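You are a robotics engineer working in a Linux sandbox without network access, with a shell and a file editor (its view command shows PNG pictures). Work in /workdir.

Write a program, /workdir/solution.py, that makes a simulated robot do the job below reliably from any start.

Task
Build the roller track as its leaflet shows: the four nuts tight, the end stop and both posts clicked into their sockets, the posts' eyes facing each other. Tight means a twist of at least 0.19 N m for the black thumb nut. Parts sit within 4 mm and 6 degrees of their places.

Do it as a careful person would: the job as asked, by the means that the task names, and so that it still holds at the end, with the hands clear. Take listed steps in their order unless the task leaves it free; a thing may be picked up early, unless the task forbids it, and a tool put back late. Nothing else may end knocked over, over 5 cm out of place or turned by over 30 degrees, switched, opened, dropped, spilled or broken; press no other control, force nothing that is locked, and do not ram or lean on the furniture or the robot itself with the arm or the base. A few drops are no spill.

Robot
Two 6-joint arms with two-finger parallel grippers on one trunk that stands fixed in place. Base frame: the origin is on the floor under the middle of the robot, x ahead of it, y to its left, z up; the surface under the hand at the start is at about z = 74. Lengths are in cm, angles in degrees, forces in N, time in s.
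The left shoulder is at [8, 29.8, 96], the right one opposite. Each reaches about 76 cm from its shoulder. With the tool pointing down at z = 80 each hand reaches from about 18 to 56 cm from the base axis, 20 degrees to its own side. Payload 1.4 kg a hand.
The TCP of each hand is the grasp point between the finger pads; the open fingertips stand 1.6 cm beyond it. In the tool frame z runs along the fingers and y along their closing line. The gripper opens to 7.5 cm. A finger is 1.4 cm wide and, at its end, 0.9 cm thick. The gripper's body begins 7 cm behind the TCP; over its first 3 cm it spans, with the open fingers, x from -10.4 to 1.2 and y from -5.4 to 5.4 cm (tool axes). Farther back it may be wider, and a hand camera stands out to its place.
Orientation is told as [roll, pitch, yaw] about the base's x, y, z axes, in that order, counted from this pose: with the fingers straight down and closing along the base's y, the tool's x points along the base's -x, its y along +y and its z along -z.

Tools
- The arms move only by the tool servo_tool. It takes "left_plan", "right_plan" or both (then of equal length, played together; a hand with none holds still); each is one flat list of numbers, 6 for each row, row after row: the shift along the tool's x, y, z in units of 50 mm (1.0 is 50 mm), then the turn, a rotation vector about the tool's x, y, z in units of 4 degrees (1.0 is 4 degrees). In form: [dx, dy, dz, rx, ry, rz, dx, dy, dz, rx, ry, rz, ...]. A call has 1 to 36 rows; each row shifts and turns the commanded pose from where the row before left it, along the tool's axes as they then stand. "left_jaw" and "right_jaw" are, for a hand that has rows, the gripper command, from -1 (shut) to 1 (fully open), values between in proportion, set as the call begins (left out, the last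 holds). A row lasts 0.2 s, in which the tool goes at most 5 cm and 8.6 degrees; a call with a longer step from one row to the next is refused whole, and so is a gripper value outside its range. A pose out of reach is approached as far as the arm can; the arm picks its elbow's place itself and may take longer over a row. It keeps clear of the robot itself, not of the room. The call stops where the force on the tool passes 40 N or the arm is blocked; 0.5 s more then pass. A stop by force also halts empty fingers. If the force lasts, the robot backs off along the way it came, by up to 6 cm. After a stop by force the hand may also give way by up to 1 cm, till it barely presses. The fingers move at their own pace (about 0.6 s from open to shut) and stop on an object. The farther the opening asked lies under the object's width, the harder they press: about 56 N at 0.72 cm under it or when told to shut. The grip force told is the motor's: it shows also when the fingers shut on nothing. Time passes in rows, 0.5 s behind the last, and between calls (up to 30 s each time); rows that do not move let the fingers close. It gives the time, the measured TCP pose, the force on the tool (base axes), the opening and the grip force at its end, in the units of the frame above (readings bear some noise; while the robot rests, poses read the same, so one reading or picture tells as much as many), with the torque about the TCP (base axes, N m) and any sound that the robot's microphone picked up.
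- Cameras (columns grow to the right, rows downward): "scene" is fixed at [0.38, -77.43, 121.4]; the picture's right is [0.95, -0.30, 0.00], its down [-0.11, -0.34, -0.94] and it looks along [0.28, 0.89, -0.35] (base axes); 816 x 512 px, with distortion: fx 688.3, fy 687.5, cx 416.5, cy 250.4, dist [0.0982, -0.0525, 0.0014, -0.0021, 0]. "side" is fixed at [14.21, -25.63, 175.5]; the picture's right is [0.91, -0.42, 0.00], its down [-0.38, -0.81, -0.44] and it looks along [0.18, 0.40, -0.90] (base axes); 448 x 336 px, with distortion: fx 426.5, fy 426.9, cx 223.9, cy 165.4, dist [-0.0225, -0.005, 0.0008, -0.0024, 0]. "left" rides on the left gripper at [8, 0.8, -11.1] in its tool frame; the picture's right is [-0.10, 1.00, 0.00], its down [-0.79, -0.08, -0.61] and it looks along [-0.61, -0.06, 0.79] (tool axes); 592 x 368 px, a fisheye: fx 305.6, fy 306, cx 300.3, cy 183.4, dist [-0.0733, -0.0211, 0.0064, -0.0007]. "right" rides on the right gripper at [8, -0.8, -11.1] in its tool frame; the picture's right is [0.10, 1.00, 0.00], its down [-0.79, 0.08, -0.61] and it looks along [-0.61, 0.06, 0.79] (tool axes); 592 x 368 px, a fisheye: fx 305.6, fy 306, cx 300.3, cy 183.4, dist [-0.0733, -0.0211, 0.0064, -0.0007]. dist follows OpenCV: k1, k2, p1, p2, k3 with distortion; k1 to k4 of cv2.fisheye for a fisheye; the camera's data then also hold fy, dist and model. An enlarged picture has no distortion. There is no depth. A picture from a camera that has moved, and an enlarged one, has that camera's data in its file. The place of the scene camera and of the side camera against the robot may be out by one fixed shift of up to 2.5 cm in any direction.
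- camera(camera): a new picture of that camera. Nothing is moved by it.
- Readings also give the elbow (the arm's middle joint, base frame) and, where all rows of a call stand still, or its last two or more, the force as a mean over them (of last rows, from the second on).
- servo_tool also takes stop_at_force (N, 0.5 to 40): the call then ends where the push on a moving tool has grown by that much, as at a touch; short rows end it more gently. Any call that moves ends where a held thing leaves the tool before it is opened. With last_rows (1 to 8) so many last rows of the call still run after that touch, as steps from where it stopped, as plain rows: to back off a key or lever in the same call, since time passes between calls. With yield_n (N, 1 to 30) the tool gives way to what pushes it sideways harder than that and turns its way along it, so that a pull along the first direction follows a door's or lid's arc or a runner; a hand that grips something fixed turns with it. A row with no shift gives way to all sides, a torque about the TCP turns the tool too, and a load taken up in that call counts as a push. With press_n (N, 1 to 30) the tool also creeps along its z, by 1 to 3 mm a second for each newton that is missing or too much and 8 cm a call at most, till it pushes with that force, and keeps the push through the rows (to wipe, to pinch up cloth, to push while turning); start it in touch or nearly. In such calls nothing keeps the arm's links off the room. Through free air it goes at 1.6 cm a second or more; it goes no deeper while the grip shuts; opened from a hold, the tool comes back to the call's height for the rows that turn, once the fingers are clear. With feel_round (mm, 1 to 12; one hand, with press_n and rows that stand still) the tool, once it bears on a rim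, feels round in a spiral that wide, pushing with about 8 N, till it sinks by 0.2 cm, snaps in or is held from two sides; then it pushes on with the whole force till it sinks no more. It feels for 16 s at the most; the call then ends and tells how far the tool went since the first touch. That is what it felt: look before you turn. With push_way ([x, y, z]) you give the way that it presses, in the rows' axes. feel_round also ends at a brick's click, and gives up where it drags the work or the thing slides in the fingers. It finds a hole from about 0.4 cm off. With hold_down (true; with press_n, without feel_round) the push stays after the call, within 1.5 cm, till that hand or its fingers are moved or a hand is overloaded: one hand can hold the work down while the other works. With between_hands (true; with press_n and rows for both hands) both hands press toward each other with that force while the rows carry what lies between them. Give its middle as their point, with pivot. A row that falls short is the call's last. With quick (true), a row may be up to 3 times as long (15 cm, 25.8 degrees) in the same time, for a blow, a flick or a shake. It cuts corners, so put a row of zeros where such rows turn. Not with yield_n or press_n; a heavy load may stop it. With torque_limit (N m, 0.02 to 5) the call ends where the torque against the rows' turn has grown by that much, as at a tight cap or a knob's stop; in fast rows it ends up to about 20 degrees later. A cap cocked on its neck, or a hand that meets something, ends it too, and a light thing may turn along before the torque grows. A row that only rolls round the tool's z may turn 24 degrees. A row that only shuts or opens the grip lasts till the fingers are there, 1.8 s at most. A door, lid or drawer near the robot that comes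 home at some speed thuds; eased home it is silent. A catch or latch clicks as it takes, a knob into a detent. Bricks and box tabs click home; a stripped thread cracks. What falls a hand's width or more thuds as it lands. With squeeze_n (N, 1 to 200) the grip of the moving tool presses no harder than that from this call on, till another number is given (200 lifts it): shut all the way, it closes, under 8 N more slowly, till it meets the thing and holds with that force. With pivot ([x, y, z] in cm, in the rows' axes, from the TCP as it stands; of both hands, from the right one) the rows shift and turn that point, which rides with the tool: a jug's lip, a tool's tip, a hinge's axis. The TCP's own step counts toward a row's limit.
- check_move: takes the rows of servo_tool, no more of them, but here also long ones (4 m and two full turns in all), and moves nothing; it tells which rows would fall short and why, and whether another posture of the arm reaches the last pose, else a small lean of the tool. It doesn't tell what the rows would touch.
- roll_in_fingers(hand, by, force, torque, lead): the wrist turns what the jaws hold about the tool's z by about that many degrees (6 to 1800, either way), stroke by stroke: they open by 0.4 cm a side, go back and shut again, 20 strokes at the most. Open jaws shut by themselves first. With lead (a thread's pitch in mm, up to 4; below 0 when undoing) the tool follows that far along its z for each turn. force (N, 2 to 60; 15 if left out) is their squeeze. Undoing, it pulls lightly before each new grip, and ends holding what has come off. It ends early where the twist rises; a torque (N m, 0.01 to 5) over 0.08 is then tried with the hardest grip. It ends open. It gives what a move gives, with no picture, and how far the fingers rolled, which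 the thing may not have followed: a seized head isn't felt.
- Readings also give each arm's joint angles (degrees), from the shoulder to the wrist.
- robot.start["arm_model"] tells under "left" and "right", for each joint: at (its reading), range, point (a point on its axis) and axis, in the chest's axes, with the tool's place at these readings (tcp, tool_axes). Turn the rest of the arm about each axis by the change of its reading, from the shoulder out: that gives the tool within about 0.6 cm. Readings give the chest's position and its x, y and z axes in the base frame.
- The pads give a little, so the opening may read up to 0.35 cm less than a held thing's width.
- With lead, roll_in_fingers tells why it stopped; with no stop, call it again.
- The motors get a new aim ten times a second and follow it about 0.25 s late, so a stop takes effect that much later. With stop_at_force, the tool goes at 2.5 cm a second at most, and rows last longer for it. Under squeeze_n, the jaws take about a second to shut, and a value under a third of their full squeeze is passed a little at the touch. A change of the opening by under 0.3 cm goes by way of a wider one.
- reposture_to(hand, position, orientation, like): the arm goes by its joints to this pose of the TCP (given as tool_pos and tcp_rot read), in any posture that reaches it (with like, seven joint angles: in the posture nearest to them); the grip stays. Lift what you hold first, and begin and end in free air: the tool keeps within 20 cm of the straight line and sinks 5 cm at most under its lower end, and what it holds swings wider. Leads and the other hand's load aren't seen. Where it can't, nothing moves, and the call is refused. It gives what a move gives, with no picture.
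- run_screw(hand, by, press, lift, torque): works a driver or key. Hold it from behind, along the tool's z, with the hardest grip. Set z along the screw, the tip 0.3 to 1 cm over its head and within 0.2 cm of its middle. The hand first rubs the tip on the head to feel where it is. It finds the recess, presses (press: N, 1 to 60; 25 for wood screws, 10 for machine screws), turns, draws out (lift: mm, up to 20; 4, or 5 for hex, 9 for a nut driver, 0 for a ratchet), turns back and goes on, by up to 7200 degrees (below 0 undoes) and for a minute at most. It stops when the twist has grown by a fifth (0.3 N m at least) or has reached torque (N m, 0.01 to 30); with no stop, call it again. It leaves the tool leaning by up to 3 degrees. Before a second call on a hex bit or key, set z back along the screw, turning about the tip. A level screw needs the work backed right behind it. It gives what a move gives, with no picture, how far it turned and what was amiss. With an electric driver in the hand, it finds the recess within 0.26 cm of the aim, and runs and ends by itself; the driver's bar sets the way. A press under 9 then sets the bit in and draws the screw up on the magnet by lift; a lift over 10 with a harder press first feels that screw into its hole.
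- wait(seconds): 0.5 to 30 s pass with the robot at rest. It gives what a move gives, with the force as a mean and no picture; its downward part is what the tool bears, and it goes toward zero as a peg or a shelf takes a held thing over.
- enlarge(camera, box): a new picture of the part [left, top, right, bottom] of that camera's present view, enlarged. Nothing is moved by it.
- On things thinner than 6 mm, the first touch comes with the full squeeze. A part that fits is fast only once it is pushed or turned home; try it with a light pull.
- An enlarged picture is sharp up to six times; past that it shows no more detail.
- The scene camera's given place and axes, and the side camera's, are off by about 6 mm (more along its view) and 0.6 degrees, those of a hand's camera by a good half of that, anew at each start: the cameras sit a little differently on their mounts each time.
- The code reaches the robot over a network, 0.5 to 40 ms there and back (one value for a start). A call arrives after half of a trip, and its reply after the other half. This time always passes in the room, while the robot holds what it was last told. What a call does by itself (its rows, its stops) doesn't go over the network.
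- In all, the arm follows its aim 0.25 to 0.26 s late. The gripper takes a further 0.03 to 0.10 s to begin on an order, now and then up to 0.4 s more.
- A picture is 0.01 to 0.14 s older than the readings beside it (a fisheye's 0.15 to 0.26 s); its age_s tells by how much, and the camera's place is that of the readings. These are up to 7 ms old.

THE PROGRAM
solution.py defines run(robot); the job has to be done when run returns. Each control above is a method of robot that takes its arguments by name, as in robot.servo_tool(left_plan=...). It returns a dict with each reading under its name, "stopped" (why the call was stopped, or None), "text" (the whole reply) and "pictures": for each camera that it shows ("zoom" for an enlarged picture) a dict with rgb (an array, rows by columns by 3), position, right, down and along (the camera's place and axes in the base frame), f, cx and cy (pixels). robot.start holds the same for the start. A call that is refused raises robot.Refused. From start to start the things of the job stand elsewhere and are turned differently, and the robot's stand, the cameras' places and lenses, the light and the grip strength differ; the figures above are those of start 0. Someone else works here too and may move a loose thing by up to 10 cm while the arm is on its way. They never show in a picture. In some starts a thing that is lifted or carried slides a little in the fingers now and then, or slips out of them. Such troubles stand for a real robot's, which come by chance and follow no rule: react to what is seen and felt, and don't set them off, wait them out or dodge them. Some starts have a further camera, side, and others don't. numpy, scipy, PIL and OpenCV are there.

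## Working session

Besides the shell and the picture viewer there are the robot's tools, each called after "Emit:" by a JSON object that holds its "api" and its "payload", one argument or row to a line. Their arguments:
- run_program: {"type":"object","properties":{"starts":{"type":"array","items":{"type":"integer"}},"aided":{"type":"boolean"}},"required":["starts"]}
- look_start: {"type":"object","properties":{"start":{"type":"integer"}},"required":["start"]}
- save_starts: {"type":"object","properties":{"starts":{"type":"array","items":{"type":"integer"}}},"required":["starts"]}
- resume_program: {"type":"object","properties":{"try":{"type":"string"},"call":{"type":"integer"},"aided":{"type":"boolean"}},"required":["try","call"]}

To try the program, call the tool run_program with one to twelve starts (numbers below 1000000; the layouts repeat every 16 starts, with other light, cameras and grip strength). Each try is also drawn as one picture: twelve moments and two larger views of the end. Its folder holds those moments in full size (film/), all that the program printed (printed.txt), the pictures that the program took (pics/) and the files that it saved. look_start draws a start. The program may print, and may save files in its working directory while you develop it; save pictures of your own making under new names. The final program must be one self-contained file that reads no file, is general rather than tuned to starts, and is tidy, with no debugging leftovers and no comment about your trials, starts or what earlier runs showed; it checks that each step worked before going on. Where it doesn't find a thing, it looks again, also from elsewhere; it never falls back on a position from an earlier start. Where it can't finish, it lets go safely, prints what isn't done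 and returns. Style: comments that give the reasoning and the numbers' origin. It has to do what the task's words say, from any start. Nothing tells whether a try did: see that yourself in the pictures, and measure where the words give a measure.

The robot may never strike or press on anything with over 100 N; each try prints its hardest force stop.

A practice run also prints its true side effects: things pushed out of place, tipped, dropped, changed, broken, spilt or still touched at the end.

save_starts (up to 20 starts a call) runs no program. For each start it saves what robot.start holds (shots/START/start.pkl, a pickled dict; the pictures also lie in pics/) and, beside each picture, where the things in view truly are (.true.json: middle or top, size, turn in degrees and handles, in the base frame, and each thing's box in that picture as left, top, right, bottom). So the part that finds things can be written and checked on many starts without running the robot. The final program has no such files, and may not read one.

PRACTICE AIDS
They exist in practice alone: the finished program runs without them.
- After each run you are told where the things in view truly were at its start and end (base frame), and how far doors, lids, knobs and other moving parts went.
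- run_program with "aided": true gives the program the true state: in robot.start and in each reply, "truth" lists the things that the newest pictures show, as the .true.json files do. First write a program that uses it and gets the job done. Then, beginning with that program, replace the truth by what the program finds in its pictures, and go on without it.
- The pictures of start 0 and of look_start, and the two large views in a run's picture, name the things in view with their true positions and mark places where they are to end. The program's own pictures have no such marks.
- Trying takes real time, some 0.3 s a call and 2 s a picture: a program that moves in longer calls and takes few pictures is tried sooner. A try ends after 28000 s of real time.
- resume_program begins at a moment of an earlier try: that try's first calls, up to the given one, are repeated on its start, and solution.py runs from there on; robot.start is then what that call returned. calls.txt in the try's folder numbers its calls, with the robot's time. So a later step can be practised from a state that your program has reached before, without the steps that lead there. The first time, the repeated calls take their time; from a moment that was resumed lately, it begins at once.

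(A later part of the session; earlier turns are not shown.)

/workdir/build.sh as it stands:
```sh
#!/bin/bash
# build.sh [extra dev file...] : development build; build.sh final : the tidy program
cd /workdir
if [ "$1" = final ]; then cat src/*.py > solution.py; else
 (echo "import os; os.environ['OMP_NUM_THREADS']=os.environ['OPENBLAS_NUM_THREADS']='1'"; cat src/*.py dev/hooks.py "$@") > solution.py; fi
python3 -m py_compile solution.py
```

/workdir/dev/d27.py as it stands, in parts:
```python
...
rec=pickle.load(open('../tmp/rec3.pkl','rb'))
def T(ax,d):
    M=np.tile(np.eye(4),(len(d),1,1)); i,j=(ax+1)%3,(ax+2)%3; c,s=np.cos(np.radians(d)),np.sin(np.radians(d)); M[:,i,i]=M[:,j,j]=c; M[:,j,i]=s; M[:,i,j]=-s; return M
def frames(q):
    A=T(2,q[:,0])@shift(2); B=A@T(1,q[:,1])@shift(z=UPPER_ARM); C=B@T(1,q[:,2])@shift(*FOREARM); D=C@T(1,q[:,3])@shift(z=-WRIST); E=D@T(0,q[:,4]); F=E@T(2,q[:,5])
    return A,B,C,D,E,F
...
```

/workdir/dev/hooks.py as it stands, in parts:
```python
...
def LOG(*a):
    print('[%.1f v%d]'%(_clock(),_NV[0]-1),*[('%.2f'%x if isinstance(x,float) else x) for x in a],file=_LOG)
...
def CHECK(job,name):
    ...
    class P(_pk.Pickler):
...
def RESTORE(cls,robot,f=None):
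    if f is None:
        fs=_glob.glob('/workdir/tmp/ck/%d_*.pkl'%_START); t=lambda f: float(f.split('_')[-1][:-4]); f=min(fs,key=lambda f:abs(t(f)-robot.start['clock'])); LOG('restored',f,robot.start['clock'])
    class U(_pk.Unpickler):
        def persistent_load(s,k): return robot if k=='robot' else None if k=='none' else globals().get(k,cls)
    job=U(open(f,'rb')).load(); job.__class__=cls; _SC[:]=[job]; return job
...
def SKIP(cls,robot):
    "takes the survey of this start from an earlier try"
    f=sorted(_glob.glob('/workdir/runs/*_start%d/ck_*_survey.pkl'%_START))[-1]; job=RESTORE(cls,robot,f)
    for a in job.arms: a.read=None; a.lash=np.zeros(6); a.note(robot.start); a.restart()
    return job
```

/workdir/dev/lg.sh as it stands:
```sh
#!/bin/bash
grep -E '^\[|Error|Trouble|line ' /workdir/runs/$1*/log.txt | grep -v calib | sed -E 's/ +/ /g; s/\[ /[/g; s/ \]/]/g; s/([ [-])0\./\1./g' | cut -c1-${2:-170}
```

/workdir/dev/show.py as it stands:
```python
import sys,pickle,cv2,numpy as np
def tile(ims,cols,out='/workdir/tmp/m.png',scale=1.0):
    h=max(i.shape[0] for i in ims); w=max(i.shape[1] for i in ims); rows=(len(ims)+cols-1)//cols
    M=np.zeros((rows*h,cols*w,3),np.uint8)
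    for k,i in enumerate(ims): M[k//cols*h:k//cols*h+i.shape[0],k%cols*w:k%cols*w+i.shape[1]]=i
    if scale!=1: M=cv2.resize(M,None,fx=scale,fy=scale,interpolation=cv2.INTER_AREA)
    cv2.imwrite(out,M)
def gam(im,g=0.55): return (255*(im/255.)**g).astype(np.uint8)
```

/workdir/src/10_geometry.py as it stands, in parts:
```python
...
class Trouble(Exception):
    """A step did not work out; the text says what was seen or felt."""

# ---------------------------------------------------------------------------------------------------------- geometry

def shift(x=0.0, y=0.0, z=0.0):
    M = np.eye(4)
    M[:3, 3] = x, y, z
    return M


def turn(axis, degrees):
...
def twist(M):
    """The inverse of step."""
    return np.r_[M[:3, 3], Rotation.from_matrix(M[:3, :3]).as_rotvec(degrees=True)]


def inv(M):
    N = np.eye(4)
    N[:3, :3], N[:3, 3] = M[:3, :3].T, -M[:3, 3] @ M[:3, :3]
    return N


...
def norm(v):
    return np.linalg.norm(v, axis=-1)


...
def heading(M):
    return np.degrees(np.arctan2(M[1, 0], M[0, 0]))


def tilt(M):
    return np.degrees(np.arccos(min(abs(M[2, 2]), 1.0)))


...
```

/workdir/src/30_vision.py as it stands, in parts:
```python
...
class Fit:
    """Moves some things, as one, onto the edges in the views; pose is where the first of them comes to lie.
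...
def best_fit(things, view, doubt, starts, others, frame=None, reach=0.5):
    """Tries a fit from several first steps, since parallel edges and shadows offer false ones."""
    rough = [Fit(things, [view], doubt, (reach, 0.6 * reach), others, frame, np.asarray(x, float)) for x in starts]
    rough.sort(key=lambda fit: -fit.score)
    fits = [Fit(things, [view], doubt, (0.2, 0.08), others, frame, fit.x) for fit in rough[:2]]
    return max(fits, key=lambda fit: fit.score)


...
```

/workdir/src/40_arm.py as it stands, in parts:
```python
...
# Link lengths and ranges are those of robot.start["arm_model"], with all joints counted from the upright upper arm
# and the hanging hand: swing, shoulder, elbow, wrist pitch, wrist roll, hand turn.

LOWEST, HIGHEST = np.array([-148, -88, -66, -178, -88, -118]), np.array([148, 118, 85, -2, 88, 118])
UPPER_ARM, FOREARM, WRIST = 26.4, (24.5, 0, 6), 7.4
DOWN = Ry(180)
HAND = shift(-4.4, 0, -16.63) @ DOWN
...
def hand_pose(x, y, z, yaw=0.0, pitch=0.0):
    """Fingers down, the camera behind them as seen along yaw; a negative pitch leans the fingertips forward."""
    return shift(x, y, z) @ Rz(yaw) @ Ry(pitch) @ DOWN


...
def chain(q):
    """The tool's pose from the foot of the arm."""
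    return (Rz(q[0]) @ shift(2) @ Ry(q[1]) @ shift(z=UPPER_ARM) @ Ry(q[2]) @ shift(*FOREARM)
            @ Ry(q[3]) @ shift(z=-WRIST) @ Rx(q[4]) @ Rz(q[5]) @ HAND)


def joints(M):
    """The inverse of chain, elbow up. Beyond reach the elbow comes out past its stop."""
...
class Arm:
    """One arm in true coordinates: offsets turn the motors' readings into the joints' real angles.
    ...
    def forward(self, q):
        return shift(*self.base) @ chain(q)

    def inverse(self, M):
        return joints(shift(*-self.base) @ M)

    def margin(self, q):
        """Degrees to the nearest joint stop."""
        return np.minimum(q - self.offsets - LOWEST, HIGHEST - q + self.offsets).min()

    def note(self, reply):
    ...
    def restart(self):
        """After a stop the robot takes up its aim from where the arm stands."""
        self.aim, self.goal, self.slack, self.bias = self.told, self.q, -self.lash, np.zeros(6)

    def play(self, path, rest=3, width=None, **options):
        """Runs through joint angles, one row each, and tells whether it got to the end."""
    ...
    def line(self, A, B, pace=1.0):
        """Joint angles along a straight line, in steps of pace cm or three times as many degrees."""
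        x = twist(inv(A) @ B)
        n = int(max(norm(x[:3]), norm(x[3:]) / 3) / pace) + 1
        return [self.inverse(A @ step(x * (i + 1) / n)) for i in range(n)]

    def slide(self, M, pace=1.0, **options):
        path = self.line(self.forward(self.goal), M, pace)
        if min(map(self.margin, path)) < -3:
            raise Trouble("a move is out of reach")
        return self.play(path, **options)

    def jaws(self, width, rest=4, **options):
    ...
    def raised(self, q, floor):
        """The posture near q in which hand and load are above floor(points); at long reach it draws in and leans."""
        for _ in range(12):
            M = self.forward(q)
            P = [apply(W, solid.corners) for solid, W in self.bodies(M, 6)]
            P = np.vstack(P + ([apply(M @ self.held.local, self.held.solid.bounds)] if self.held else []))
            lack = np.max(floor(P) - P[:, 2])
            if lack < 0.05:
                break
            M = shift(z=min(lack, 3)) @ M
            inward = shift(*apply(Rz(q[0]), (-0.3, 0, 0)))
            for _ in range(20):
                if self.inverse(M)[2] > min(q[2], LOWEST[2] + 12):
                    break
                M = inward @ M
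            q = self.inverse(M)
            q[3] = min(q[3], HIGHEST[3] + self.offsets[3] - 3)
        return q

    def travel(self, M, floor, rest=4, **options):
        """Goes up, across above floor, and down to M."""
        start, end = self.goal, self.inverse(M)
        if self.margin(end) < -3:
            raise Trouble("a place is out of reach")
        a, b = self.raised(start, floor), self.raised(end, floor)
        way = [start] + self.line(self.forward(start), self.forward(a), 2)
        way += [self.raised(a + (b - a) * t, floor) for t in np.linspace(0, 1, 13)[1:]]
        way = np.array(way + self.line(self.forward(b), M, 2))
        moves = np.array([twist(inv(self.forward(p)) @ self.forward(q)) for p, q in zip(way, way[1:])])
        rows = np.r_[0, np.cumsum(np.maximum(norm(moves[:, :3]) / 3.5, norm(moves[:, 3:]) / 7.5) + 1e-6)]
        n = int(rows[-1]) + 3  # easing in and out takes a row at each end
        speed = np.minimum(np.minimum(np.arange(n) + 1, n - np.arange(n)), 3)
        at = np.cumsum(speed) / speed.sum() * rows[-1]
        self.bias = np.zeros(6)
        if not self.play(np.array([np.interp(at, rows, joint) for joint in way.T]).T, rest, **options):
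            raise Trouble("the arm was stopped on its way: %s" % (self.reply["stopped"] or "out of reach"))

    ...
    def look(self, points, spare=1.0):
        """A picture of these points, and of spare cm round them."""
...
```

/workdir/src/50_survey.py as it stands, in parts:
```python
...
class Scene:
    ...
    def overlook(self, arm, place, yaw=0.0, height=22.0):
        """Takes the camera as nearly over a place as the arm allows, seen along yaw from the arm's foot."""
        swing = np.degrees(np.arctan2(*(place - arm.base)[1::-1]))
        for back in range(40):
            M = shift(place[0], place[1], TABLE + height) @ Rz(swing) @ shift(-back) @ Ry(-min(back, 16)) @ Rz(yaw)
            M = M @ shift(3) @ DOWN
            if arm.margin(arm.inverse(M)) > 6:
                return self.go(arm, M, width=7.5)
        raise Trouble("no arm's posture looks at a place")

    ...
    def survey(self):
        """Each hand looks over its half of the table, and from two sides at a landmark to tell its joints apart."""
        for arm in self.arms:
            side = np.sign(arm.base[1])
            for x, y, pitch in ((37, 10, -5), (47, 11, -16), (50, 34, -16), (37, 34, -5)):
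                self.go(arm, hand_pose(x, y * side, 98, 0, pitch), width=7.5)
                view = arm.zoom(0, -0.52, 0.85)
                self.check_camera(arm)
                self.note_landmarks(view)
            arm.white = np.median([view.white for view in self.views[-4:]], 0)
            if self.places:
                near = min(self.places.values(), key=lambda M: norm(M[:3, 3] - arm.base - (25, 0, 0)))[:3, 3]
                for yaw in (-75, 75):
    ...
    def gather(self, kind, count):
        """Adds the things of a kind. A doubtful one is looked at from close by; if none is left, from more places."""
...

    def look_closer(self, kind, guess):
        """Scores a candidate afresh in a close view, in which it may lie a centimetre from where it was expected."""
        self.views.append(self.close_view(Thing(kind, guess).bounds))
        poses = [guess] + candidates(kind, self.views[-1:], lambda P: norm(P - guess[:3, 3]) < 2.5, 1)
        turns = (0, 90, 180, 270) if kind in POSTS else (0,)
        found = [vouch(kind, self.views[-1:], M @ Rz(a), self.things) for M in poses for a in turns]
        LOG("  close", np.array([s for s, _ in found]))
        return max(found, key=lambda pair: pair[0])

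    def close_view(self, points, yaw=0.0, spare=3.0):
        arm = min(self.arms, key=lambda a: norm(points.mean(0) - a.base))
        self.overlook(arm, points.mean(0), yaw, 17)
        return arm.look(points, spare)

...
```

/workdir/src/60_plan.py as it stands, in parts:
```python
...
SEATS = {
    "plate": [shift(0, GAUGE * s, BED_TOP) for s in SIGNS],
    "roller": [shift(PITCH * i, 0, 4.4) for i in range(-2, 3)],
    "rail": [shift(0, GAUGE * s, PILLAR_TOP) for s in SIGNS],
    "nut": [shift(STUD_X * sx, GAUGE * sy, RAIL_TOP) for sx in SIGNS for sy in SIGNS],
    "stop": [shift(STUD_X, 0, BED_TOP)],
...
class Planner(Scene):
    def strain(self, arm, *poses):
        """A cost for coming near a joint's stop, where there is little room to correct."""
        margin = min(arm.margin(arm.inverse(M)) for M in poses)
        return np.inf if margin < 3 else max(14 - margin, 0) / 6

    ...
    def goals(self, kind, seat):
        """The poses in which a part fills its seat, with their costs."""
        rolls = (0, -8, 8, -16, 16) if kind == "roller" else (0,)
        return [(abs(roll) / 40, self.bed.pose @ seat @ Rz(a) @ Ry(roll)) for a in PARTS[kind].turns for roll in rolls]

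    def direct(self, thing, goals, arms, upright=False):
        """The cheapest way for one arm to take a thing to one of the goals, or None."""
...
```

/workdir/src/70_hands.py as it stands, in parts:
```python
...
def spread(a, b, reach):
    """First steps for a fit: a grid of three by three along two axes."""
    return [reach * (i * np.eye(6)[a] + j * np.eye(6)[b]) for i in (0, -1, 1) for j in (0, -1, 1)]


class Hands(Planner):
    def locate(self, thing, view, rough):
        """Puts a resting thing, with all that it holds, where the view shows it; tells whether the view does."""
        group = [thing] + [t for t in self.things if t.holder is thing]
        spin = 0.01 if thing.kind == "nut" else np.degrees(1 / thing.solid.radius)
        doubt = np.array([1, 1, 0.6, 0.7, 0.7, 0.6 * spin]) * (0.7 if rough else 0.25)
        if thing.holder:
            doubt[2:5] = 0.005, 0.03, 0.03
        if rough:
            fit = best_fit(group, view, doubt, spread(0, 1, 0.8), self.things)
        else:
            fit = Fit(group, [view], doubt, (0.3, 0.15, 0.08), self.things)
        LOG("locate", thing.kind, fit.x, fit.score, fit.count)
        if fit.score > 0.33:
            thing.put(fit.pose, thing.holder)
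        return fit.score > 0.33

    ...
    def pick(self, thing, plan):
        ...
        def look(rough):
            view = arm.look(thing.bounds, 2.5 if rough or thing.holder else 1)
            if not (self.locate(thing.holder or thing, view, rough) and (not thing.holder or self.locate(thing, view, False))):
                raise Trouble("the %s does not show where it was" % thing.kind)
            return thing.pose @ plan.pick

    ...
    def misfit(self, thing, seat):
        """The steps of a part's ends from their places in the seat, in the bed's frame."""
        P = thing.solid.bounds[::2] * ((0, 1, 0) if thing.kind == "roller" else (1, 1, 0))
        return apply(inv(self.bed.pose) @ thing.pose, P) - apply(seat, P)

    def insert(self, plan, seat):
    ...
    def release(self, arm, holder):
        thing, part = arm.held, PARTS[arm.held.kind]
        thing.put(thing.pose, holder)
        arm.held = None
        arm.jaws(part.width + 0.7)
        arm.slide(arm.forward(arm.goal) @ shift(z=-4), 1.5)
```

```bash
cd /workdir/dev; cat > d30.py <<'E'
from d27 import *
a=Arm(_R,'left') if 0 else None
import off
a=Arm(off._R,'left')
for x,y,p in ((37,10,-5),(47,11,-16),(50,34,-16),(37,34,-5)): print(a.inverse(hand_pose(x,y,98,0,p)))
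# the start's position error is made up for through the joints, to first order
def jac(q):
    F=frames(q); M=F[-1]@HAND; A=F[0]
    ax=[np.tile([0,0,1.],(len(q),1)),A[:,:3,1],A[:,:3,1],A[:,:3,1],F[3][:,:3,0],F[4][:,:3,2]]; P=[0*A[:,:3,3],A[:,:3,3],F[1][:,:3,3],F[2][:,:3,3],F[3][:,:3,3],F[4][:,:3,3]]
    return np.stack([np.c_[np.cross(a,M[:,:3,3]-p)/100,a] for a,p in zip(ax,P)],-1)
def model2(x,q,first,kind,lam):
    c=(chain(first)-chain(first+x[:6]))[:3,3]+x[6:9]
    if kind=='shift': return shift(*c)@frames(q+x[:6])[-1]@HAND
    J=jac(q+x[:6]*(kind=='lin2')); e=np.r_[c/100,0,0,0]
    d=np.degrees(np.einsum('kji,kj->ki',J,np.linalg.solve(J@J.transpose(0,2,1)+lam**2*np.eye(6),np.tile(e,(len(q),1))[...,None])[...,0]))
    return frames(q+x[:6]+d)[-1]@HAND
for s,R in rec.items():
  K=np.array([o[1] for o in R['obs']]); Q=np.array([o[2] for o in R['obs']]); N=np.array([o[3] for o in R['obs']])
  for kind,lam in (('shift',0),('lin',0),('lin',.01),('lin',.03),('lin2',.01)):
    def E(x):
        p=x[9:].reshape(3,3); P=T(2,p[:,2]); P[:,:2,3]=p[:,:2]; P[:,2,3]=74
        E=np.linalg.inv(shift(*R['told_base'])@model2(x,Q,R['first'],kind,lam))@P[K]@N
        return np.c_[E[:,:3,3],np.degrees(np.c_[E[:,2,1]-E[:,1,2],E[:,0,2]-E[:,2,0],E[:,1,0]-E[:,0,1]]/2)]
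    x=np.r_[R['errors'],np.ravel([[*M[:2,3],heading(M)] for M in R['poses']])]
    r=least_squares(lambda x:np.r_[(E(x)/[.1,.1,.1,.2,.2,.2]).ravel(),x[:6]/5,x[6:9]/.5],x,loss='soft_l1',f_scale=2,max_nfev=20); e=E(r.x)
    print(s,kind,lam,'cost %.0f'%r.cost,np.sqrt((e**2).mean(0)),'max %.2f'%norm(e[:,:3]).max(),r.x[:9],'n stretched',(Q[:,2]<-42).sum())
E
timeout 280 python3 d30.py
```

```text
[-30.53  26.43 -18.84 -11.9    2.54  30.44]
[-25.07  38.5  -37.85 -15.21   6.71  24.21]
[  5.22  34.58 -31.33 -19.19  -1.44  -5.02]
[  6.71  13.81  -1.66 -17.12  -0.58  -6.68]
17 shift 0 cost 200 [0.12 0.11 0.16 0.29 0.33 0.13] max 1.12 [-0.    0.33 -0.29 -1.02 -0.43  4.81  0.    0.    0.01] n stretched 17
17 lin 0 cost 197 [0.12 0.11 0.16 0.29 0.33 0.13] max 1.13 [-1.    0.27 -0.02 -1.21 -0.45  4.8  -0.07  0.04  0.02] n stretched 17
17 lin 0.01 cost 197 [0.12 0.11 0.16 0.29 0.33 0.13] max 1.13 [-1.06  0.27 -0.02 -1.22 -0.45  4.8  -0.27  0.12  0.02] n stretched 17
17 lin 0.03 cost 197 [0.12 0.11 0.16 0.29 0.33 0.12] max 1.13 [ 2.52  0.3  -0.16 -1.13 -0.42  4.76  0.66 -0.22  0.02] n stretched 17
17 lin2 0.01 cost 196 [0.12 0.11 0.16 0.29 0.33 0.13] max 1.13 [-1.09  0.29 -0.04 -1.23 -0.43  4.79 -0.22  0.1   0.03] n stretched 17
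18 shift 0 cost 170 [0.1  0.11 0.08 0.27 0.37 0.15] max 0.36 [-0.    0.14 -0.26 -0.57 -2.08  2.54 -0.   -0.    0.02] n stretched 12
18 lin 0 cost 168 [0.1  0.11 0.07 0.27 0.38 0.15] max 0.37 [ 0.3   0.1  -0.07 -0.71 -2.09  2.53 -0.11 -0.02  0.02] n stretched 12
18 lin 0.01 cost 167 [0.1  0.11 0.07 0.26 0.38 0.15] max 0.38 [-0.04  0.1  -0.07 -0.71 -2.09  2.53 -0.3  -0.03  0.03] n stretched 12
18 lin 0.03 cost 170 [0.1  0.11 0.07 0.27 0.37 0.15] max 0.37 [ 2.68  0.12 -0.26 -0.57 -2.08  2.52  0.29 -0.03  0.01] n stretched 12
18 lin2 0.01 cost 168 [0.1  0.11 0.07 0.27 0.37 0.15] max 0.38 [ 0.1   0.12 -0.11 -0.71 -2.08  2.53 -0.26 -0.03  0.03] n stretched 12
19 shift 0 cost 227 [0.12 0.14 0.14 0.37 0.38 0.23] max 0.57 [-0.   -0.16 -0.74  5.61  0.71  1.95  0.   -0.   -0.02] n stretched 8
19 lin 0 cost 237 [0.11 0.13 0.14 0.41 0.42 0.23] max 0.57 [ 2.11 -0.21 -0.18  5.08  0.71  1.96 -0.8  -0.65  0.04] n stretched 8
19 lin 0.01 cost 237 [0.11 0.13 0.14 0.4  0.42 0.23] max 0.57 [ 2.01 -0.22 -0.19  5.09  0.71  1.96 -0.86 -0.67  0.03] n stretched 8
19 lin 0.03 cost 233 [0.11 0.14 0.14 0.39 0.41 0.23] max 0.58 [ 1.41 -0.24 -0.19  5.13  0.71  1.95 -1.14 -0.77  0.01] n stretched 8
19 lin2 0.01 cost 214 [0.1  0.13 0.14 0.37 0.38 0.23] max 0.57 [ 2.01 -0.18 -0.24  5.09  0.71  1.95 -0.65 -0.48  0.05] n stretched 8
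20 shift 0 cost 190 [0.15 0.12 0.08 0.26 0.24 0.12] max 0.48 [ 0.    0.15  0.18  2.67 -0.27 -0.44 -0.   -0.    0.05] n stretched 13
20 lin 0 cost 181 [0.14 0.11 0.08 0.26 0.24 0.13] max 0.39 [-0.19  0.03  0.53  2.42 -0.26 -0.44 -0.18  0.06  0.06] n stretched 13
20 lin 0.01 cost 182 [0.14 0.11 0.08 0.26 0.24 0.13] max 0.39 [-0.2   0.04  0.53  2.42 -0.26 -0.44 -0.22  0.07  0.06] n stretched 13
20 lin 0.03 cost 187 [0.14 0.12 0.08 0.26 0.24 0.13] max 0.40 [-0.02  0.07  0.45  2.47 -0.26 -0.44 -0.64  0.17  0.06] n stretched 13
20 lin2 0.01 cost 183 [0.14 0.11 0.08 0.26 0.24 0.12] max 0.40 [-0.24  0.08  0.47  2.44 -0.27 -0.44 -0.25  0.08  0.06] n stretched 13
```

```bash
cd /workdir; python3 - <<'E'
import re
def sub(f,a,b,n=1):
    s=open(f).read(); assert s.count(a)>=1,(f,a); open(f,'w').write(s.replace(a,b) if n==0 else s.replace(a,b,n))
f='src/40_arm.py'
sub(f,'''LOWEST, HIGHEST = np.array([-148, -88, -66, -178, -88, -118]), np.array([148, 118, 85, -2, 88, 118])
''','''LOWEST, HIGHEST = np.array([-148, -88, -57, -178, -88, -118]), np.array([148, 118, 85, -2, 88, 118])
''')
sub(f,'''swing, shoulder, elbow, wrist pitch, wrist roll, hand turn.
''','''swing, shoulder, elbow, wrist pitch, wrist roll, hand turn. The elbow is kept 9 degrees short of
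# its stop, because a nearly straight arm falls centimetres short of where it is read to be.
''')
sub(f,'''    def margin(self, q):
        """Degrees to the nearest joint stop."""
        return np.minimum(q - self.offsets - LOWEST, HIGHEST - q + self.offsets).min()
''','''    def margin(self, M):
        """Degrees to the nearest joint stop, of the readings or of an elbow that reaches M from the told foot."""
        read = self.inverse(M) - self.offsets
        least = np.minimum(read - LOWEST, HIGHEST - read).min()
        return least if least < 0 or read[2] > 0 else min(least, joints(shift(*-self.told_base) @ M)[2] - LOWEST[2])
''')
sub(f,'''        path = self.line(self.forward(self.goal), M, pace)
        if min(map(self.margin, path)) < -3:
            raise Trouble("a move is out of reach")
        return self.play(path, **options)
''','''        if self.margin(M) < -12:
            raise Trouble("a move is out of reach")
        return self.play(self.line(self.forward(self.goal), M, pace), **options)
''')
sub(f,"if self.margin(end) < -3:","if self.margin(M) < -12:")
sub(f,"LOWEST[2] + 12","LOWEST[2] + 10")
f='src/50_survey.py'
sub(f,"arm.margin(arm.inverse(M)) > 6","arm.margin(M) > 8")
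sub(f,"((37, 10, -5), (47, 11, -16), (50, 34, -16), (37, 34, -5))","((37, 10, -5), (45, 12, -18), (49, 34, -18), (37, 34, -5))")
sub(f,'''    def look_closer(self''','''    def seek(self, thing):
        """Finds a loose thing anew, first within the 10 cm that someone may have moved it."""
        self.things.remove(thing)
        self.views = [self.close_view(thing.bounds, yaw, 12) for yaw in (0, 60)]
        self.gather(thing.kind, 1)
        self.views = []

    def look_closer(self''')
f='src/60_plan.py'
sub(f,"arm.margin(arm.inverse(M)) for M in poses","map(arm.margin, poses)")
sub(f,"min(map(arm.margin, poses))","min(map(arm.margin, poses))")
f='src/10_geometry.py'
sub(f,'''# ---------------------------------------------------------------------------------------------------------- geometry''','''class Astray(Trouble):
    """A part is not where it was thought to be."""


# ---------------------------------------------------------------------------------------------------------- geometry''')
f='src/70_hands.py'
sub(f,'raise Trouble("the %s does not show where it was" % thing.kind)','raise Astray("the %s does not show where it was" % thing.kind)')
sub(f,'''            fit = best_fit(group, view, doubt, spread(0, 1, 0.8), self.things)
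''','''            fit = best_fit(group, view, doubt, spread(0, 1, 0.8), self.things)
            if fit.score < 0.45:
                fit = max(fit, best_fit(group, view, 1.5 * doubt, spread(0, 1, 1.7), self.things), key=lambda f: f.score)
''')
E
cat > dev/e8.py <<'E'
KINDS=('rail','nut','stop','reflector','sender')
def run(robot):
    try:
        job=RESTORE(Hands,robot) if robot.start['clock']>1 else SKIP(Hands,robot)
        for kind in KINDS:
          for k,seat in enumerate(SEATS[kind]):
            if any(t.holder is job.bed and t.kind==kind and norm(t.local[:3,3]-seat[:3,3])<1.5 for t in job.things): continue
            if kind=='nut' and not any(t.holder is job.bed and t.kind=='rail' and t.local[1,3]*seat[1,3]>0 for t in job.things): continue
            for attempt in range(2):
                t0=_time.process_time(); plan=None
                for thing in sorted([t for t in job.things if t.kind==kind and t.holder is not job.bed],key=lambda t:norm(t.middle-job.arms[0].base-(25,0,0))):
                    plan=job.direct(thing,job.goals(kind,seat),job.arms[:1],kind=='nut') or job.direct(thing,job.goals(kind,seat),job.arms[1:],kind=='nut')
                    if plan: break
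                if not plan: LOG('NO PLAN',kind); break
                LOG('PLAN',kind,plan.arm.side,plan.cost,plan.pick[:3,3],'tilt %.0f'%tilt(plan.pick),_time.process_time()-t0)
                arm=plan.arm
                try: job.pick(thing,plan)
                except Astray as e: LOG(e); job.seek(thing); continue
                s=inv(job.bed.pose)@plan.goal
                s=min([inv(job.bed.pose)@g for c,g in job.goals(kind,seat)],key=lambda g:norm(twist(inv(g)@s)))
                job.insert(plan,s)
                if kind=='nut':
                    job.plan=plan; CHECK(job,'nuton%d'%k)
                    for i in range(3):
                        r=robot.roll_in_fingers(hand=arm.side,by=720,force=15,torque=0.3,lead=2); arm.note(r); arm.restart(); LOG('roll',job.misfit(thing,s).mean(0),r['text'].replace('\n',' | '))
                        if r['stopped']: break
                job.release(arm,job.bed); thing.local=s
                v=arm.look(thing.bounds,4); job.locate(job.bed,v,False); f=Fit([thing],[v],(.2,.2,.3,1,1,1),(.3,.15,.08),job.things); LOG('placed',f.x,f.score)
                CHECK(job,'%s%d'%(kind,k)); break
    except Exception: LOG(_tb.format_exc())
E
./build.sh dev/e8.py; grep -n "margin" src/*.py | cut -c1-150
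```

```text
src/10_geometry.py:157:    def hides(self, P, eye, margin=0.0):
src/10_geometry.py:159:        a = (P @ self.planes[:, :3].T + self.planes[:, 3] - margin).astype(np.float32)
src/10_geometry.py:160:        b = (self.planes[:, :3] @ eye + self.planes[:, 3] - margin).astype(np.float32)
src/30_vision.py:105:    for other, W, margin in blockers + [(t.solid, t.pose, 0.04) for t in others if t is not thing]:
src/30_vision.py:109:            gone = near[other.hides(A[near], source, margin)]
src/40_arm.py:84:    def margin(self, M):
src/40_arm.py:141:        if self.margin(M) < -12:
src/40_arm.py:173:        if self.margin(M) < -12:
src/50_survey.py:85:            if arm.margin(M) > 8:
src/60_plan.py:74:        margin = min(map(arm.margin, poses))
src/60_plan.py:75:        return np.inf if margin < 3 else max(14 - margin, 0) / 6
```

Emit:
{"api": "run_program", "payload": {
  "starts": [17,18,20]
}}

```text
start 17: the program ran to its end; ended at 23 s after 13 calls; force stops 0; side effects: track rail0 is still touched; picture: runs/018_start17/film.png
truly, at the start (base frame, cm): track bed middle [43.9, 29.2, 77.9], turned -93.0 degrees; notched side plate middle [57.0, 21.1, 77.1], turned -91.0 degrees; guide rail middle [61.7, -4.5, 74.6], turned -91.0 degrees; notched side plate middle [62.2, 21.0, 77.1], turned -91.0 degrees; guide rail middle [67.2, -9.8, 74.6], turned -94.0 degrees; track roller middle [38.8, 2.6, 76.0], turned -83.0 degrees; track roller middle [39.2, -1.0, 76.0], turned -83.0 degrees; track roller middle [39.7, -4.5, 76.0], turned -83.0 degrees; track roller middle [40.1, -8.1, 76.0], turned -83.0 degrees; track roller middle [40.6, -11.7, 76.0], turned -83.0 degrees; black thumb nut middle [41.1, 11.2, 74.7], turned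 -69.0 degrees; black thumb nut middle [48.2, -11.5, 74.7], turned 85.0 degrees; black thumb nut middle [55.5, -16.2, 74.7], turned 92.0 degrees; black thumb nut middle [57.5, 2.1, 74.7], turned -31.0 degrees; light sender middle [48.3, -4.6, 78.2], turned 26.0 degrees; reflector post middle [68.8, 32.8, 78.2], turned 125.0 degrees
truly, at the end (base frame, cm): track bed middle [43.9, 29.2, 77.9], turned -93.0 degrees; notched side plate middle [57.0, 21.1, 77.1], turned -91.0 degrees; guide rail middle [63.4, -4.7, 74.6], turned -89.0 degrees; notched side plate middle [62.2, 21.0, 77.1], turned -91.0 degrees; guide rail middle [67.2, -9.8, 74.6], turned -94.0 degrees; track roller middle [38.8, 2.6, 76.0], turned -83.0 degrees; track roller middle [39.2, -1.0, 76.0], turned -83.0 degrees; track roller middle [39.7, -4.5, 76.0], turned -83.0 degrees; track roller middle [40.1, -8.1, 76.0], turned -83.0 degrees; track roller middle [40.6, -11.7, 76.0], turned -83.0 degrees; black thumb nut middle [41.1, 11.2, 74.7], turned -69.0 degrees; black thumb nut middle [48.2, -11.5, 74.7], turned 85.0 degrees; black thumb nut middle [55.5, -16.2, 74.7], turned 92.0 degrees; black thumb nut middle [57.5, 2.1, 74.7], turned -31.0 degrees; light sender middle [48.3, -4.6, 78.2], turned 26.0 degrees; reflector post middle [68.8, 32.8, 78.2], turned 125.0 degrees

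start 18: the program ran to its end; ended at 691 s after 265 calls; force stops 9, the hardest at 58 N; side effects: track nut1 is still touched; track stop is still touched; picture: runs/018_start18/film.png
truly, at the start (base frame, cm): track bed middle [33.9, 32.3, 77.9], turned -95.0 degrees; notched side plate middle [46.7, 31.0, 77.1], turned -90.0 degrees; guide rail middle [53.2, 2.1, 74.6], turned 93.0 degrees; notched side plate middle [51.9, 31.0, 77.1], turned -90.0 degrees; guide rail middle [58.2, 8.6, 74.6], turned -87.0 degrees; track roller middle [31.1, 12.6, 76.0], turned -91.0 degrees; track roller middle [31.1, 9.0, 76.0], turned -91.0 degrees; track roller middle [31.1, 5.4, 76.0], turned -91.0 degrees; track roller middle [31.0, 1.8, 76.0], turned -91.0 degrees; track roller middle [31.0, -1.8, 76.0], turned -91.0 degrees; black thumb nut middle [57.1, 28.2, 74.7], turned 37.0 degrees; black thumb nut middle [50.3, 44.9, 74.7], turned 158.0 degrees; black thumb nut middle [45.5, 4.2, 74.7], turned 36.0 degrees; black thumb nut middle [33.3, -7.6, 74.7], turned 103.0 degrees; light sender middle [56.7, 23.6, 78.2], turned 83.0 degrees; reflector post middle [42.4, 14.3, 78.2], turned -72.0 degrees
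truly, at the end (base frame, cm): track bed middle [33.9, 32.3, 77.9], turned -95.0 degrees; notched side plate middle [46.0, 30.8, 77.1], turned -88.0 degrees; guide rail middle [30.2, 32.6, 80.2], turned -95.0 degrees; notched side plate middle [50.9, 31.0, 77.1], turned -88.0 degrees; guide rail middle [37.5, 32.0, 80.2], turned 85.0 degrees; track roller middle [31.1, 12.6, 76.0], turned -91.0 degrees; track roller middle [31.1, 9.0, 76.0], turned -91.0 degrees; track roller middle [31.1, 5.4, 76.0], turned -91.0 degrees; track roller middle [31.0, 1.8, 76.0], turned -91.0 degrees; track roller middle [31.0, -1.8, 76.0], turned -91.0 degrees; black thumb nut middle [38.4, 42.7, 81.9], turned 84.0 degrees; black thumb nut middle [36.6, 21.2, 81.7], turned -88.0 degrees; black thumb nut middle [31.2, 43.3, 81.9], turned -44.0 degrees; black thumb nut middle [33.3, -7.6, 74.7], turned 103.0 degrees; light sender middle [56.7, 23.7, 78.2], turned 83.0 degrees; reflector post middle [42.4, 14.3, 78.2], turned -72.0 degrees

start 20: the program ran to its end; ended at 26 s after 16 calls; force stops 0; side effects: none; picture: runs/018_start20/film.png
truly, at the start (base frame, cm): track bed middle [44.6, 27.1, 77.9], turned -90.0 degrees; notched side plate middle [59.2, 30.0, 77.1], turned -92.0 degrees; guide rail middle [62.9, 1.6, 74.6], turned -85.0 degrees; notched side plate middle [64.4, 29.8, 77.1], turned -92.0 degrees; guide rail middle [67.2, 1.0, 74.6], turned -90.0 degrees; track roller middle [42.4, 5.8, 76.0], turned -96.0 degrees; track roller middle [42.1, 2.3, 76.0], turned -96.0 degrees; track roller middle [41.7, -1.3, 76.0], turned -96.0 degrees; track roller middle [41.4, -4.9, 76.0], turned -96.0 degrees; track roller middle [41.0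, -8.5, 76.0], turned -96.0 degrees; black thumb nut middle [32.0, 19.3, 74.7], turned 167.0 degrees; black thumb nut middle [31.9, -9.8, 74.7], turned -114.0 degrees; black thumb nut middle [55.4, 8.8, 74.7], turned -49.0 degrees; black thumb nut middle [45.4, -14.8, 74.7], turned -32.0 degrees; light sender middle [53.6, -7.6, 78.2], turned -113.0 degrees; reflector post middle [35.8, -14.8, 78.2], turned 65.0 degrees
truly, at the end (base frame, cm): track bed middle [44.6, 27.1, 77.9], turned -90.0 degrees; notched side plate middle [59.2, 30.0, 77.1], turned -92.0 degrees; guide rail middle [63.2, 1.7, 74.6], turned -89.0 degrees; notched side plate middle [64.4, 29.8, 77.1], turned -92.0 degrees; guide rail middle [67.2, 1.0, 74.6], turned -90.0 degrees; track roller middle [42.4, 5.8, 76.0], turned -96.0 degrees; track roller middle [42.1, 2.3, 76.0], turned -96.0 degrees; track roller middle [41.7, -1.3, 76.0], turned -96.0 degrees; track roller middle [41.4, -4.9, 76.0], turned -96.0 degrees; track roller middle [41.0, -8.5, 76.0], turned -96.0 degrees; black thumb nut middle [32.0, 19.3, 74.7], turned 167.0 degrees; black thumb nut middle [31.9, -9.8, 74.7], turned -114.0 degrees; black thumb nut middle [55.4, 8.8, 74.7], turned -49.0 degrees; black thumb nut middle [45.4, -14.8, 74.7], turned -32.0 degrees; light sender middle [53.6, -7.6, 78.2], turned -113.0 degrees; reflector post middle [35.8, -14.8, 78.2], turned 65.0 degrees
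```

```bash
cd /workdir; dev/lg.sh 018_start17; dev/lg.sh 018_start20;  dev/lg.sh 018_start18 150 | head -75
```

```text
[.0 v-1] PLAN rail left 6.64 [3.49 .76 2.3] tilt 35 1.25
[9.4 v0] locate rail [-.26 -.17 .24 -.1 .6 -.07] .85 321
[11.5 v1] locate rail [-.02 .02 .02 -.02 .07 -.] .81 381
[18.7 v1] down [-.12 .18 -.21 -.21 -.17 -.] [-4.3 2.6 3.5]
[21.4 v1] down [-.07 .09 -.16 -.13 -.12 -.01] [-2.9 .6 8.6]
[23.3 v1] shut .00 41.70 [-.15 .37 .09 -1.03 -.43 .14]
[23.3 v1] Traceback (most recent call last):
 File "solution.py", line 1471, in run
 File "solution.py", line 1335, in pick
 raise Trouble("the fingers shut to %.1f cm on the %s" % (arm.width, thing.kind))
<run_path>.Trouble: the fingers shut to .0 cm on the rail
[.0 v-1] PLAN rail left 3.98 [6.49 .52 2.23] tilt 27 .58
[8.1 v0] locate rail [-1.12 -.13 -.08 -.48 -.14 .07] .67 290
[10.5 v1] locate rail [.12 -.03 .13 -.04 .09 .02] .62 378
[17.4 v1] down [-.06 .23 -.27 -.41 -.15 -.03] [-3.9 1.9 .7]
[20.0 v1] down [-.14 .3 -.1 -.47 -.11 .04] [2.5 -.4 5.]
[21.9 v1] shut 1.53 55.00 [-.1 .23 -.1 -.54 -.16 .05]
[23.4 v2] grip [.01 -.08 .01 .28 -.02 1.25] .51 or [.63 -.08 .26 .35 -1.25 1.35] .75 207
[26.2 v2] Traceback (most recent call last):
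 File "solution.py", line 1475, in run
 File "solution.py", line 1373, in insert
 File "solution.py", line 1003, in go
 File "solution.py", line 880, in travel
 raise Trouble("the arm was stopped on its way: %s" % (self.reply["stopped"] or "out of reach"))
<run_path>.Trouble: the arm was stopped on its way: stopped in row 9 (left hand): the held thing left the tool; the commanded pose is now the measured one
[.0 v-1] PLAN rail left 2.09 [6.17 .28 2.04] tilt 12 .88
[8.5 v0] locate rail [-.09 .02 .23 -1.18 .44 .03] .70 336
[10.6 v1] locate rail [-.13 -.04 -.04 -.08 -. -.11] .73 365
[13.6 v1] down [.03 -.13 -.03 .53 .12 .] [-4.6 2.9 3.9]
[16.4 v1] down [.03 -.09 -.02 .38 .12 .] [-.1 . 5.7]
[18.3 v1] shut 1.50 52.00 [-.01 .07 -.05 .07 .09 -.07]
[19.9 v2] grip [-.08 .08 -. -.05 -.01 -.25] .87 or [-.12 .07 .12 -.02 -.07 -.22] .89 173
[27.5 v3] locate bed [-.12 .08 -. -.41 .39 -.06] .77 800
[27.5 v3] grip [.01 .03 .01 -.01 -.02 -.14] .90 or [-. .02 .1 -. .1 -.1] .90 157
[30.2 v3] off [.01 .01 2.65 .01 -.03 2.76] [-.3 .2 .2]
[30.2 v4] locate bed [.04 .04 .03 .01 -.08 .14] .78 765
[30.2 v4] grip [.05 .03 .02 -.02 -.04 -.2] .90 or [.04 .02 .1 -.01 .13 -.15] .90 158
[30.2 v4] off [.03 -.02 2.63 .03 -.09 2.7] [-.3 .2 .2]
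[32.1 v4] off [.01 -. 2.63 . .13 2.68] [. .3 -.4]
[33.4 v4] off [.01 .01 2.44 .01 -.07 2.48] [-.1 -.5 .1]
[34.8 v4] off [.01 .07 2.68 . .11 2.73] [1.2 .2 -1.6]
[36.1 v4] off [.01 -.04 2.61 .01 -. 2.65] [.1 .2 .4]
[37.5 v4] peck [.02 -.06 1.56 .01 -.03 1.57] [-1.2 .4 -.1]
[37.5 v5] locate bed [-.03 -.01 -.01 -.08 -.01 -.13] .80 733
[37.5 v5] grip [.04 .04 .01 -.03 -.02 -.13] .90 or [.03 .04 .09 -.02 .18 -.09] .91 158
[37.5 v5] seen [.03 -.08 1.57 .02 -.02 1.59] [-1.2 .4 -.1]
[39.8 v5] down [-.04 -.08 .05 -.05 -.03 -.03] [-.2 -.3 11.9]
[39.8 v6] locate bed [-. .04 -.07 -.04 .09 .] .80 687
[39.8 v6] grip [.04 .04 .01 -.03 -.01 -.09] .92 or [.03 .04 .09 -.02 .34 -.03] .93 145
[39.8 v6] seen [-.05 -.11 .1 -.05 -.08 .07] [-.2 -.3 11.9]
[43.7 v7] locate bed [.01 -.08 .09 .13 -.16 .17] .73 1050
[43.7 v7] placed [-.04 -.01 .04 .01 -.02 .21] .95
[43.7 v7] CHECK rail0 cpu 7
[43.7 v7] PLAN rail left 1.35 [.7 -. 1.9] tilt 26 .48
[51.6 v8] locate rail [-.63 .12 .41 -.01 .35 -.21] .81 244
[53.5 v9] locate rail [.03 .06 -.1 .08 .1 -.04] .80 397
[57.9 v9] down [-.11 .15 -.37 -.24 -.11 .25] [-3.9 1.8 .5]
[60.6 v9] down [.14 -.22 .18 .3 .13 .21] [-.9 -.1 -.2]
[62.6 v9] shut 1.47 51.60 [.13 -.22 .16 .29 .13 .22]
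[64.1 v10] grip [-. .03 . -.07 .01 -.2] .79 or [.25 .04 -.18 -.1 -.1 -.23] .88 214
[71.9 v11] locate bed [-.05 .04 -.1 -.39 .01 -.14] .83 807
[71.9 v11] grip [. .02 -.01 -.06 .04 -.21] .77 or [.36 .03 -.27 -.1 -.14 -.26] .88 205
[74.5 v11] off [.02 -.11 2.86 .02 -.12 2.91] [.2 -.1 .1]
[75.8 v11] off [-.03 .03 2.52 -.04 .06 2.6] [2. -.7 -.5]
[77.2 v11] off [-.03 -.03 2.51 -.04 . 2.58] [-.2 .1 -1.5]
[77.2 v12] locate bed [-.03 .06 .03 .17 .03 .06] .83 856
[77.2 v12] grip [-. -.01 -. -.05 .02 -.18] .78 or [.33 . -.24 -.08 -.13 -.21] .88 208
[77.2 v12] off [-.02 -.03 2.49 -.02 -.03 2.57] [-.2 .1 -1.5]
[79.2 v12] peck [-.04 -.03 2.06 -.04 -.06 2.02] [-1.3 -2.7 19.7]
[79.2 v13] locate bed [.01 -.03 -.1 .05 -.03 -.01] .82 873
[79.2 v13] grip [-.01 .02 -.01 -.05 .02 -.17] .78 or [.34 .03 -.28 -.1 -.2 -.22] .88 205
[79.2 v13] seen [-.05 -.02 2.18 -.05 -.05 2.12] [-1.3 -2.7 19.7]
[81.3 v13] off [. .08 2.8 . .05 2.73] [1.4 .9 -.4]
[82.7 v13] off [. .07 2.75 . .08 2.72] [.9 -.7 -.5]
[84.0 v13] off [.01 -.09 2.61 . -.08 2.56] [-.6 .1 .9]
[85.4 v13] off [-.03 -.1 2.55 -.03 -.09 2.5] [-1.5 .8 -.1]
[86.7 v13] off [-.03 .07 2.67 -.03 .08 2.63] [1.5 -.2 -1.1]
[88.1 v13] off [-.03 -.08 2.59 -.03 -.07 2.54] [-.6 .7 -1.2]
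[89.5 v14] locate bed [.03 .03 .13 .22 -.03 -.16] .83 883
[89.5 v14] grip [.01 .02 -.01 -.04 .03 -.17] .78 or [.34 .03 -.27 -.09 -.09 -.21] .88 206
[89.5 v14] off [.06 .06 2.52 .06 .05 2.47] [-1.2 .8 .]
[91.4 v14] off [.05 .1 2.67 .06 .02 2.62] [1.2 .8 -1.2]
[92.7 v14] off [-.05 -.09 2.58 -.05 -.09 2.53] [-.8 -.4 -.3]
[94.1 v14] off [.05 .22 2.65 .06 .13 2.59] [-.2 .1 -.9]
[95.4 v14] off [.01 .11 2.68 .01 .05 2.63] [.8 -1.2 -.5]
[96.8 v14] off [-.16 -.16 2.6 -.17 -.04 2.54] [.6 -.1 .]
[99.5 v14] peck [.09 -.04 2.08 .1 -.18 1.95] [-2.5 -2.2 20.3]
[99.5 v15] locate bed [-.02 -.02 -.11 -.07 .05 .08] .81 869
[99.5 v15] grip [-.01 .02 -.02 -.03 .07 -.14] .77 or [.33 .03 -.3 -.08 -.08 -.18] .89 206
[99.5 v15] seen [.52 -.03 2.32 .53 -.2 2.17] [-2.5 -2.2 20.3]
[101.6 v15] off [.08 -.14 2.73 .08 -.16 2.84] [.4 -.1 -.2]
[102.9 v15] off [.07 .25 2.59 .07 .24 2.73] [.7 -.2 -.9]
[104.3 v15] off [-.07 -.24 2.51 -.08 -.08 2.64] [1. -1.7 -.5]
[105.6 v15] off [.12 -.05 2.47 .12 -.07 2.59] [-.9 .1 -1.]
[107.0 v15] off [-.09 -.15 2.5 -.1 .02 2.64] [.4 .6 -.3]
[108.3 v15] off [-.09 -.01 2.58 -.1 .16 2.72] [-.3 .3 -.5]
[109.7 v16] locate bed [-.02 .01 .08 -.01 .09 .06] .82 885
[109.7 v16] grip [.01 .05 .01 -.1 -. -.22] .88 or [.01 .04 .03 -.09 .03 -.21] .88 228
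[109.7 v16] off [.14 -.15 2.31 .15 -.23 2.47] [1.2 -.4 -.4]
[111.6 v16] off [-.14 -.03 2.5 -.16 .17 2.66] [-.7 1. -1.3]
```

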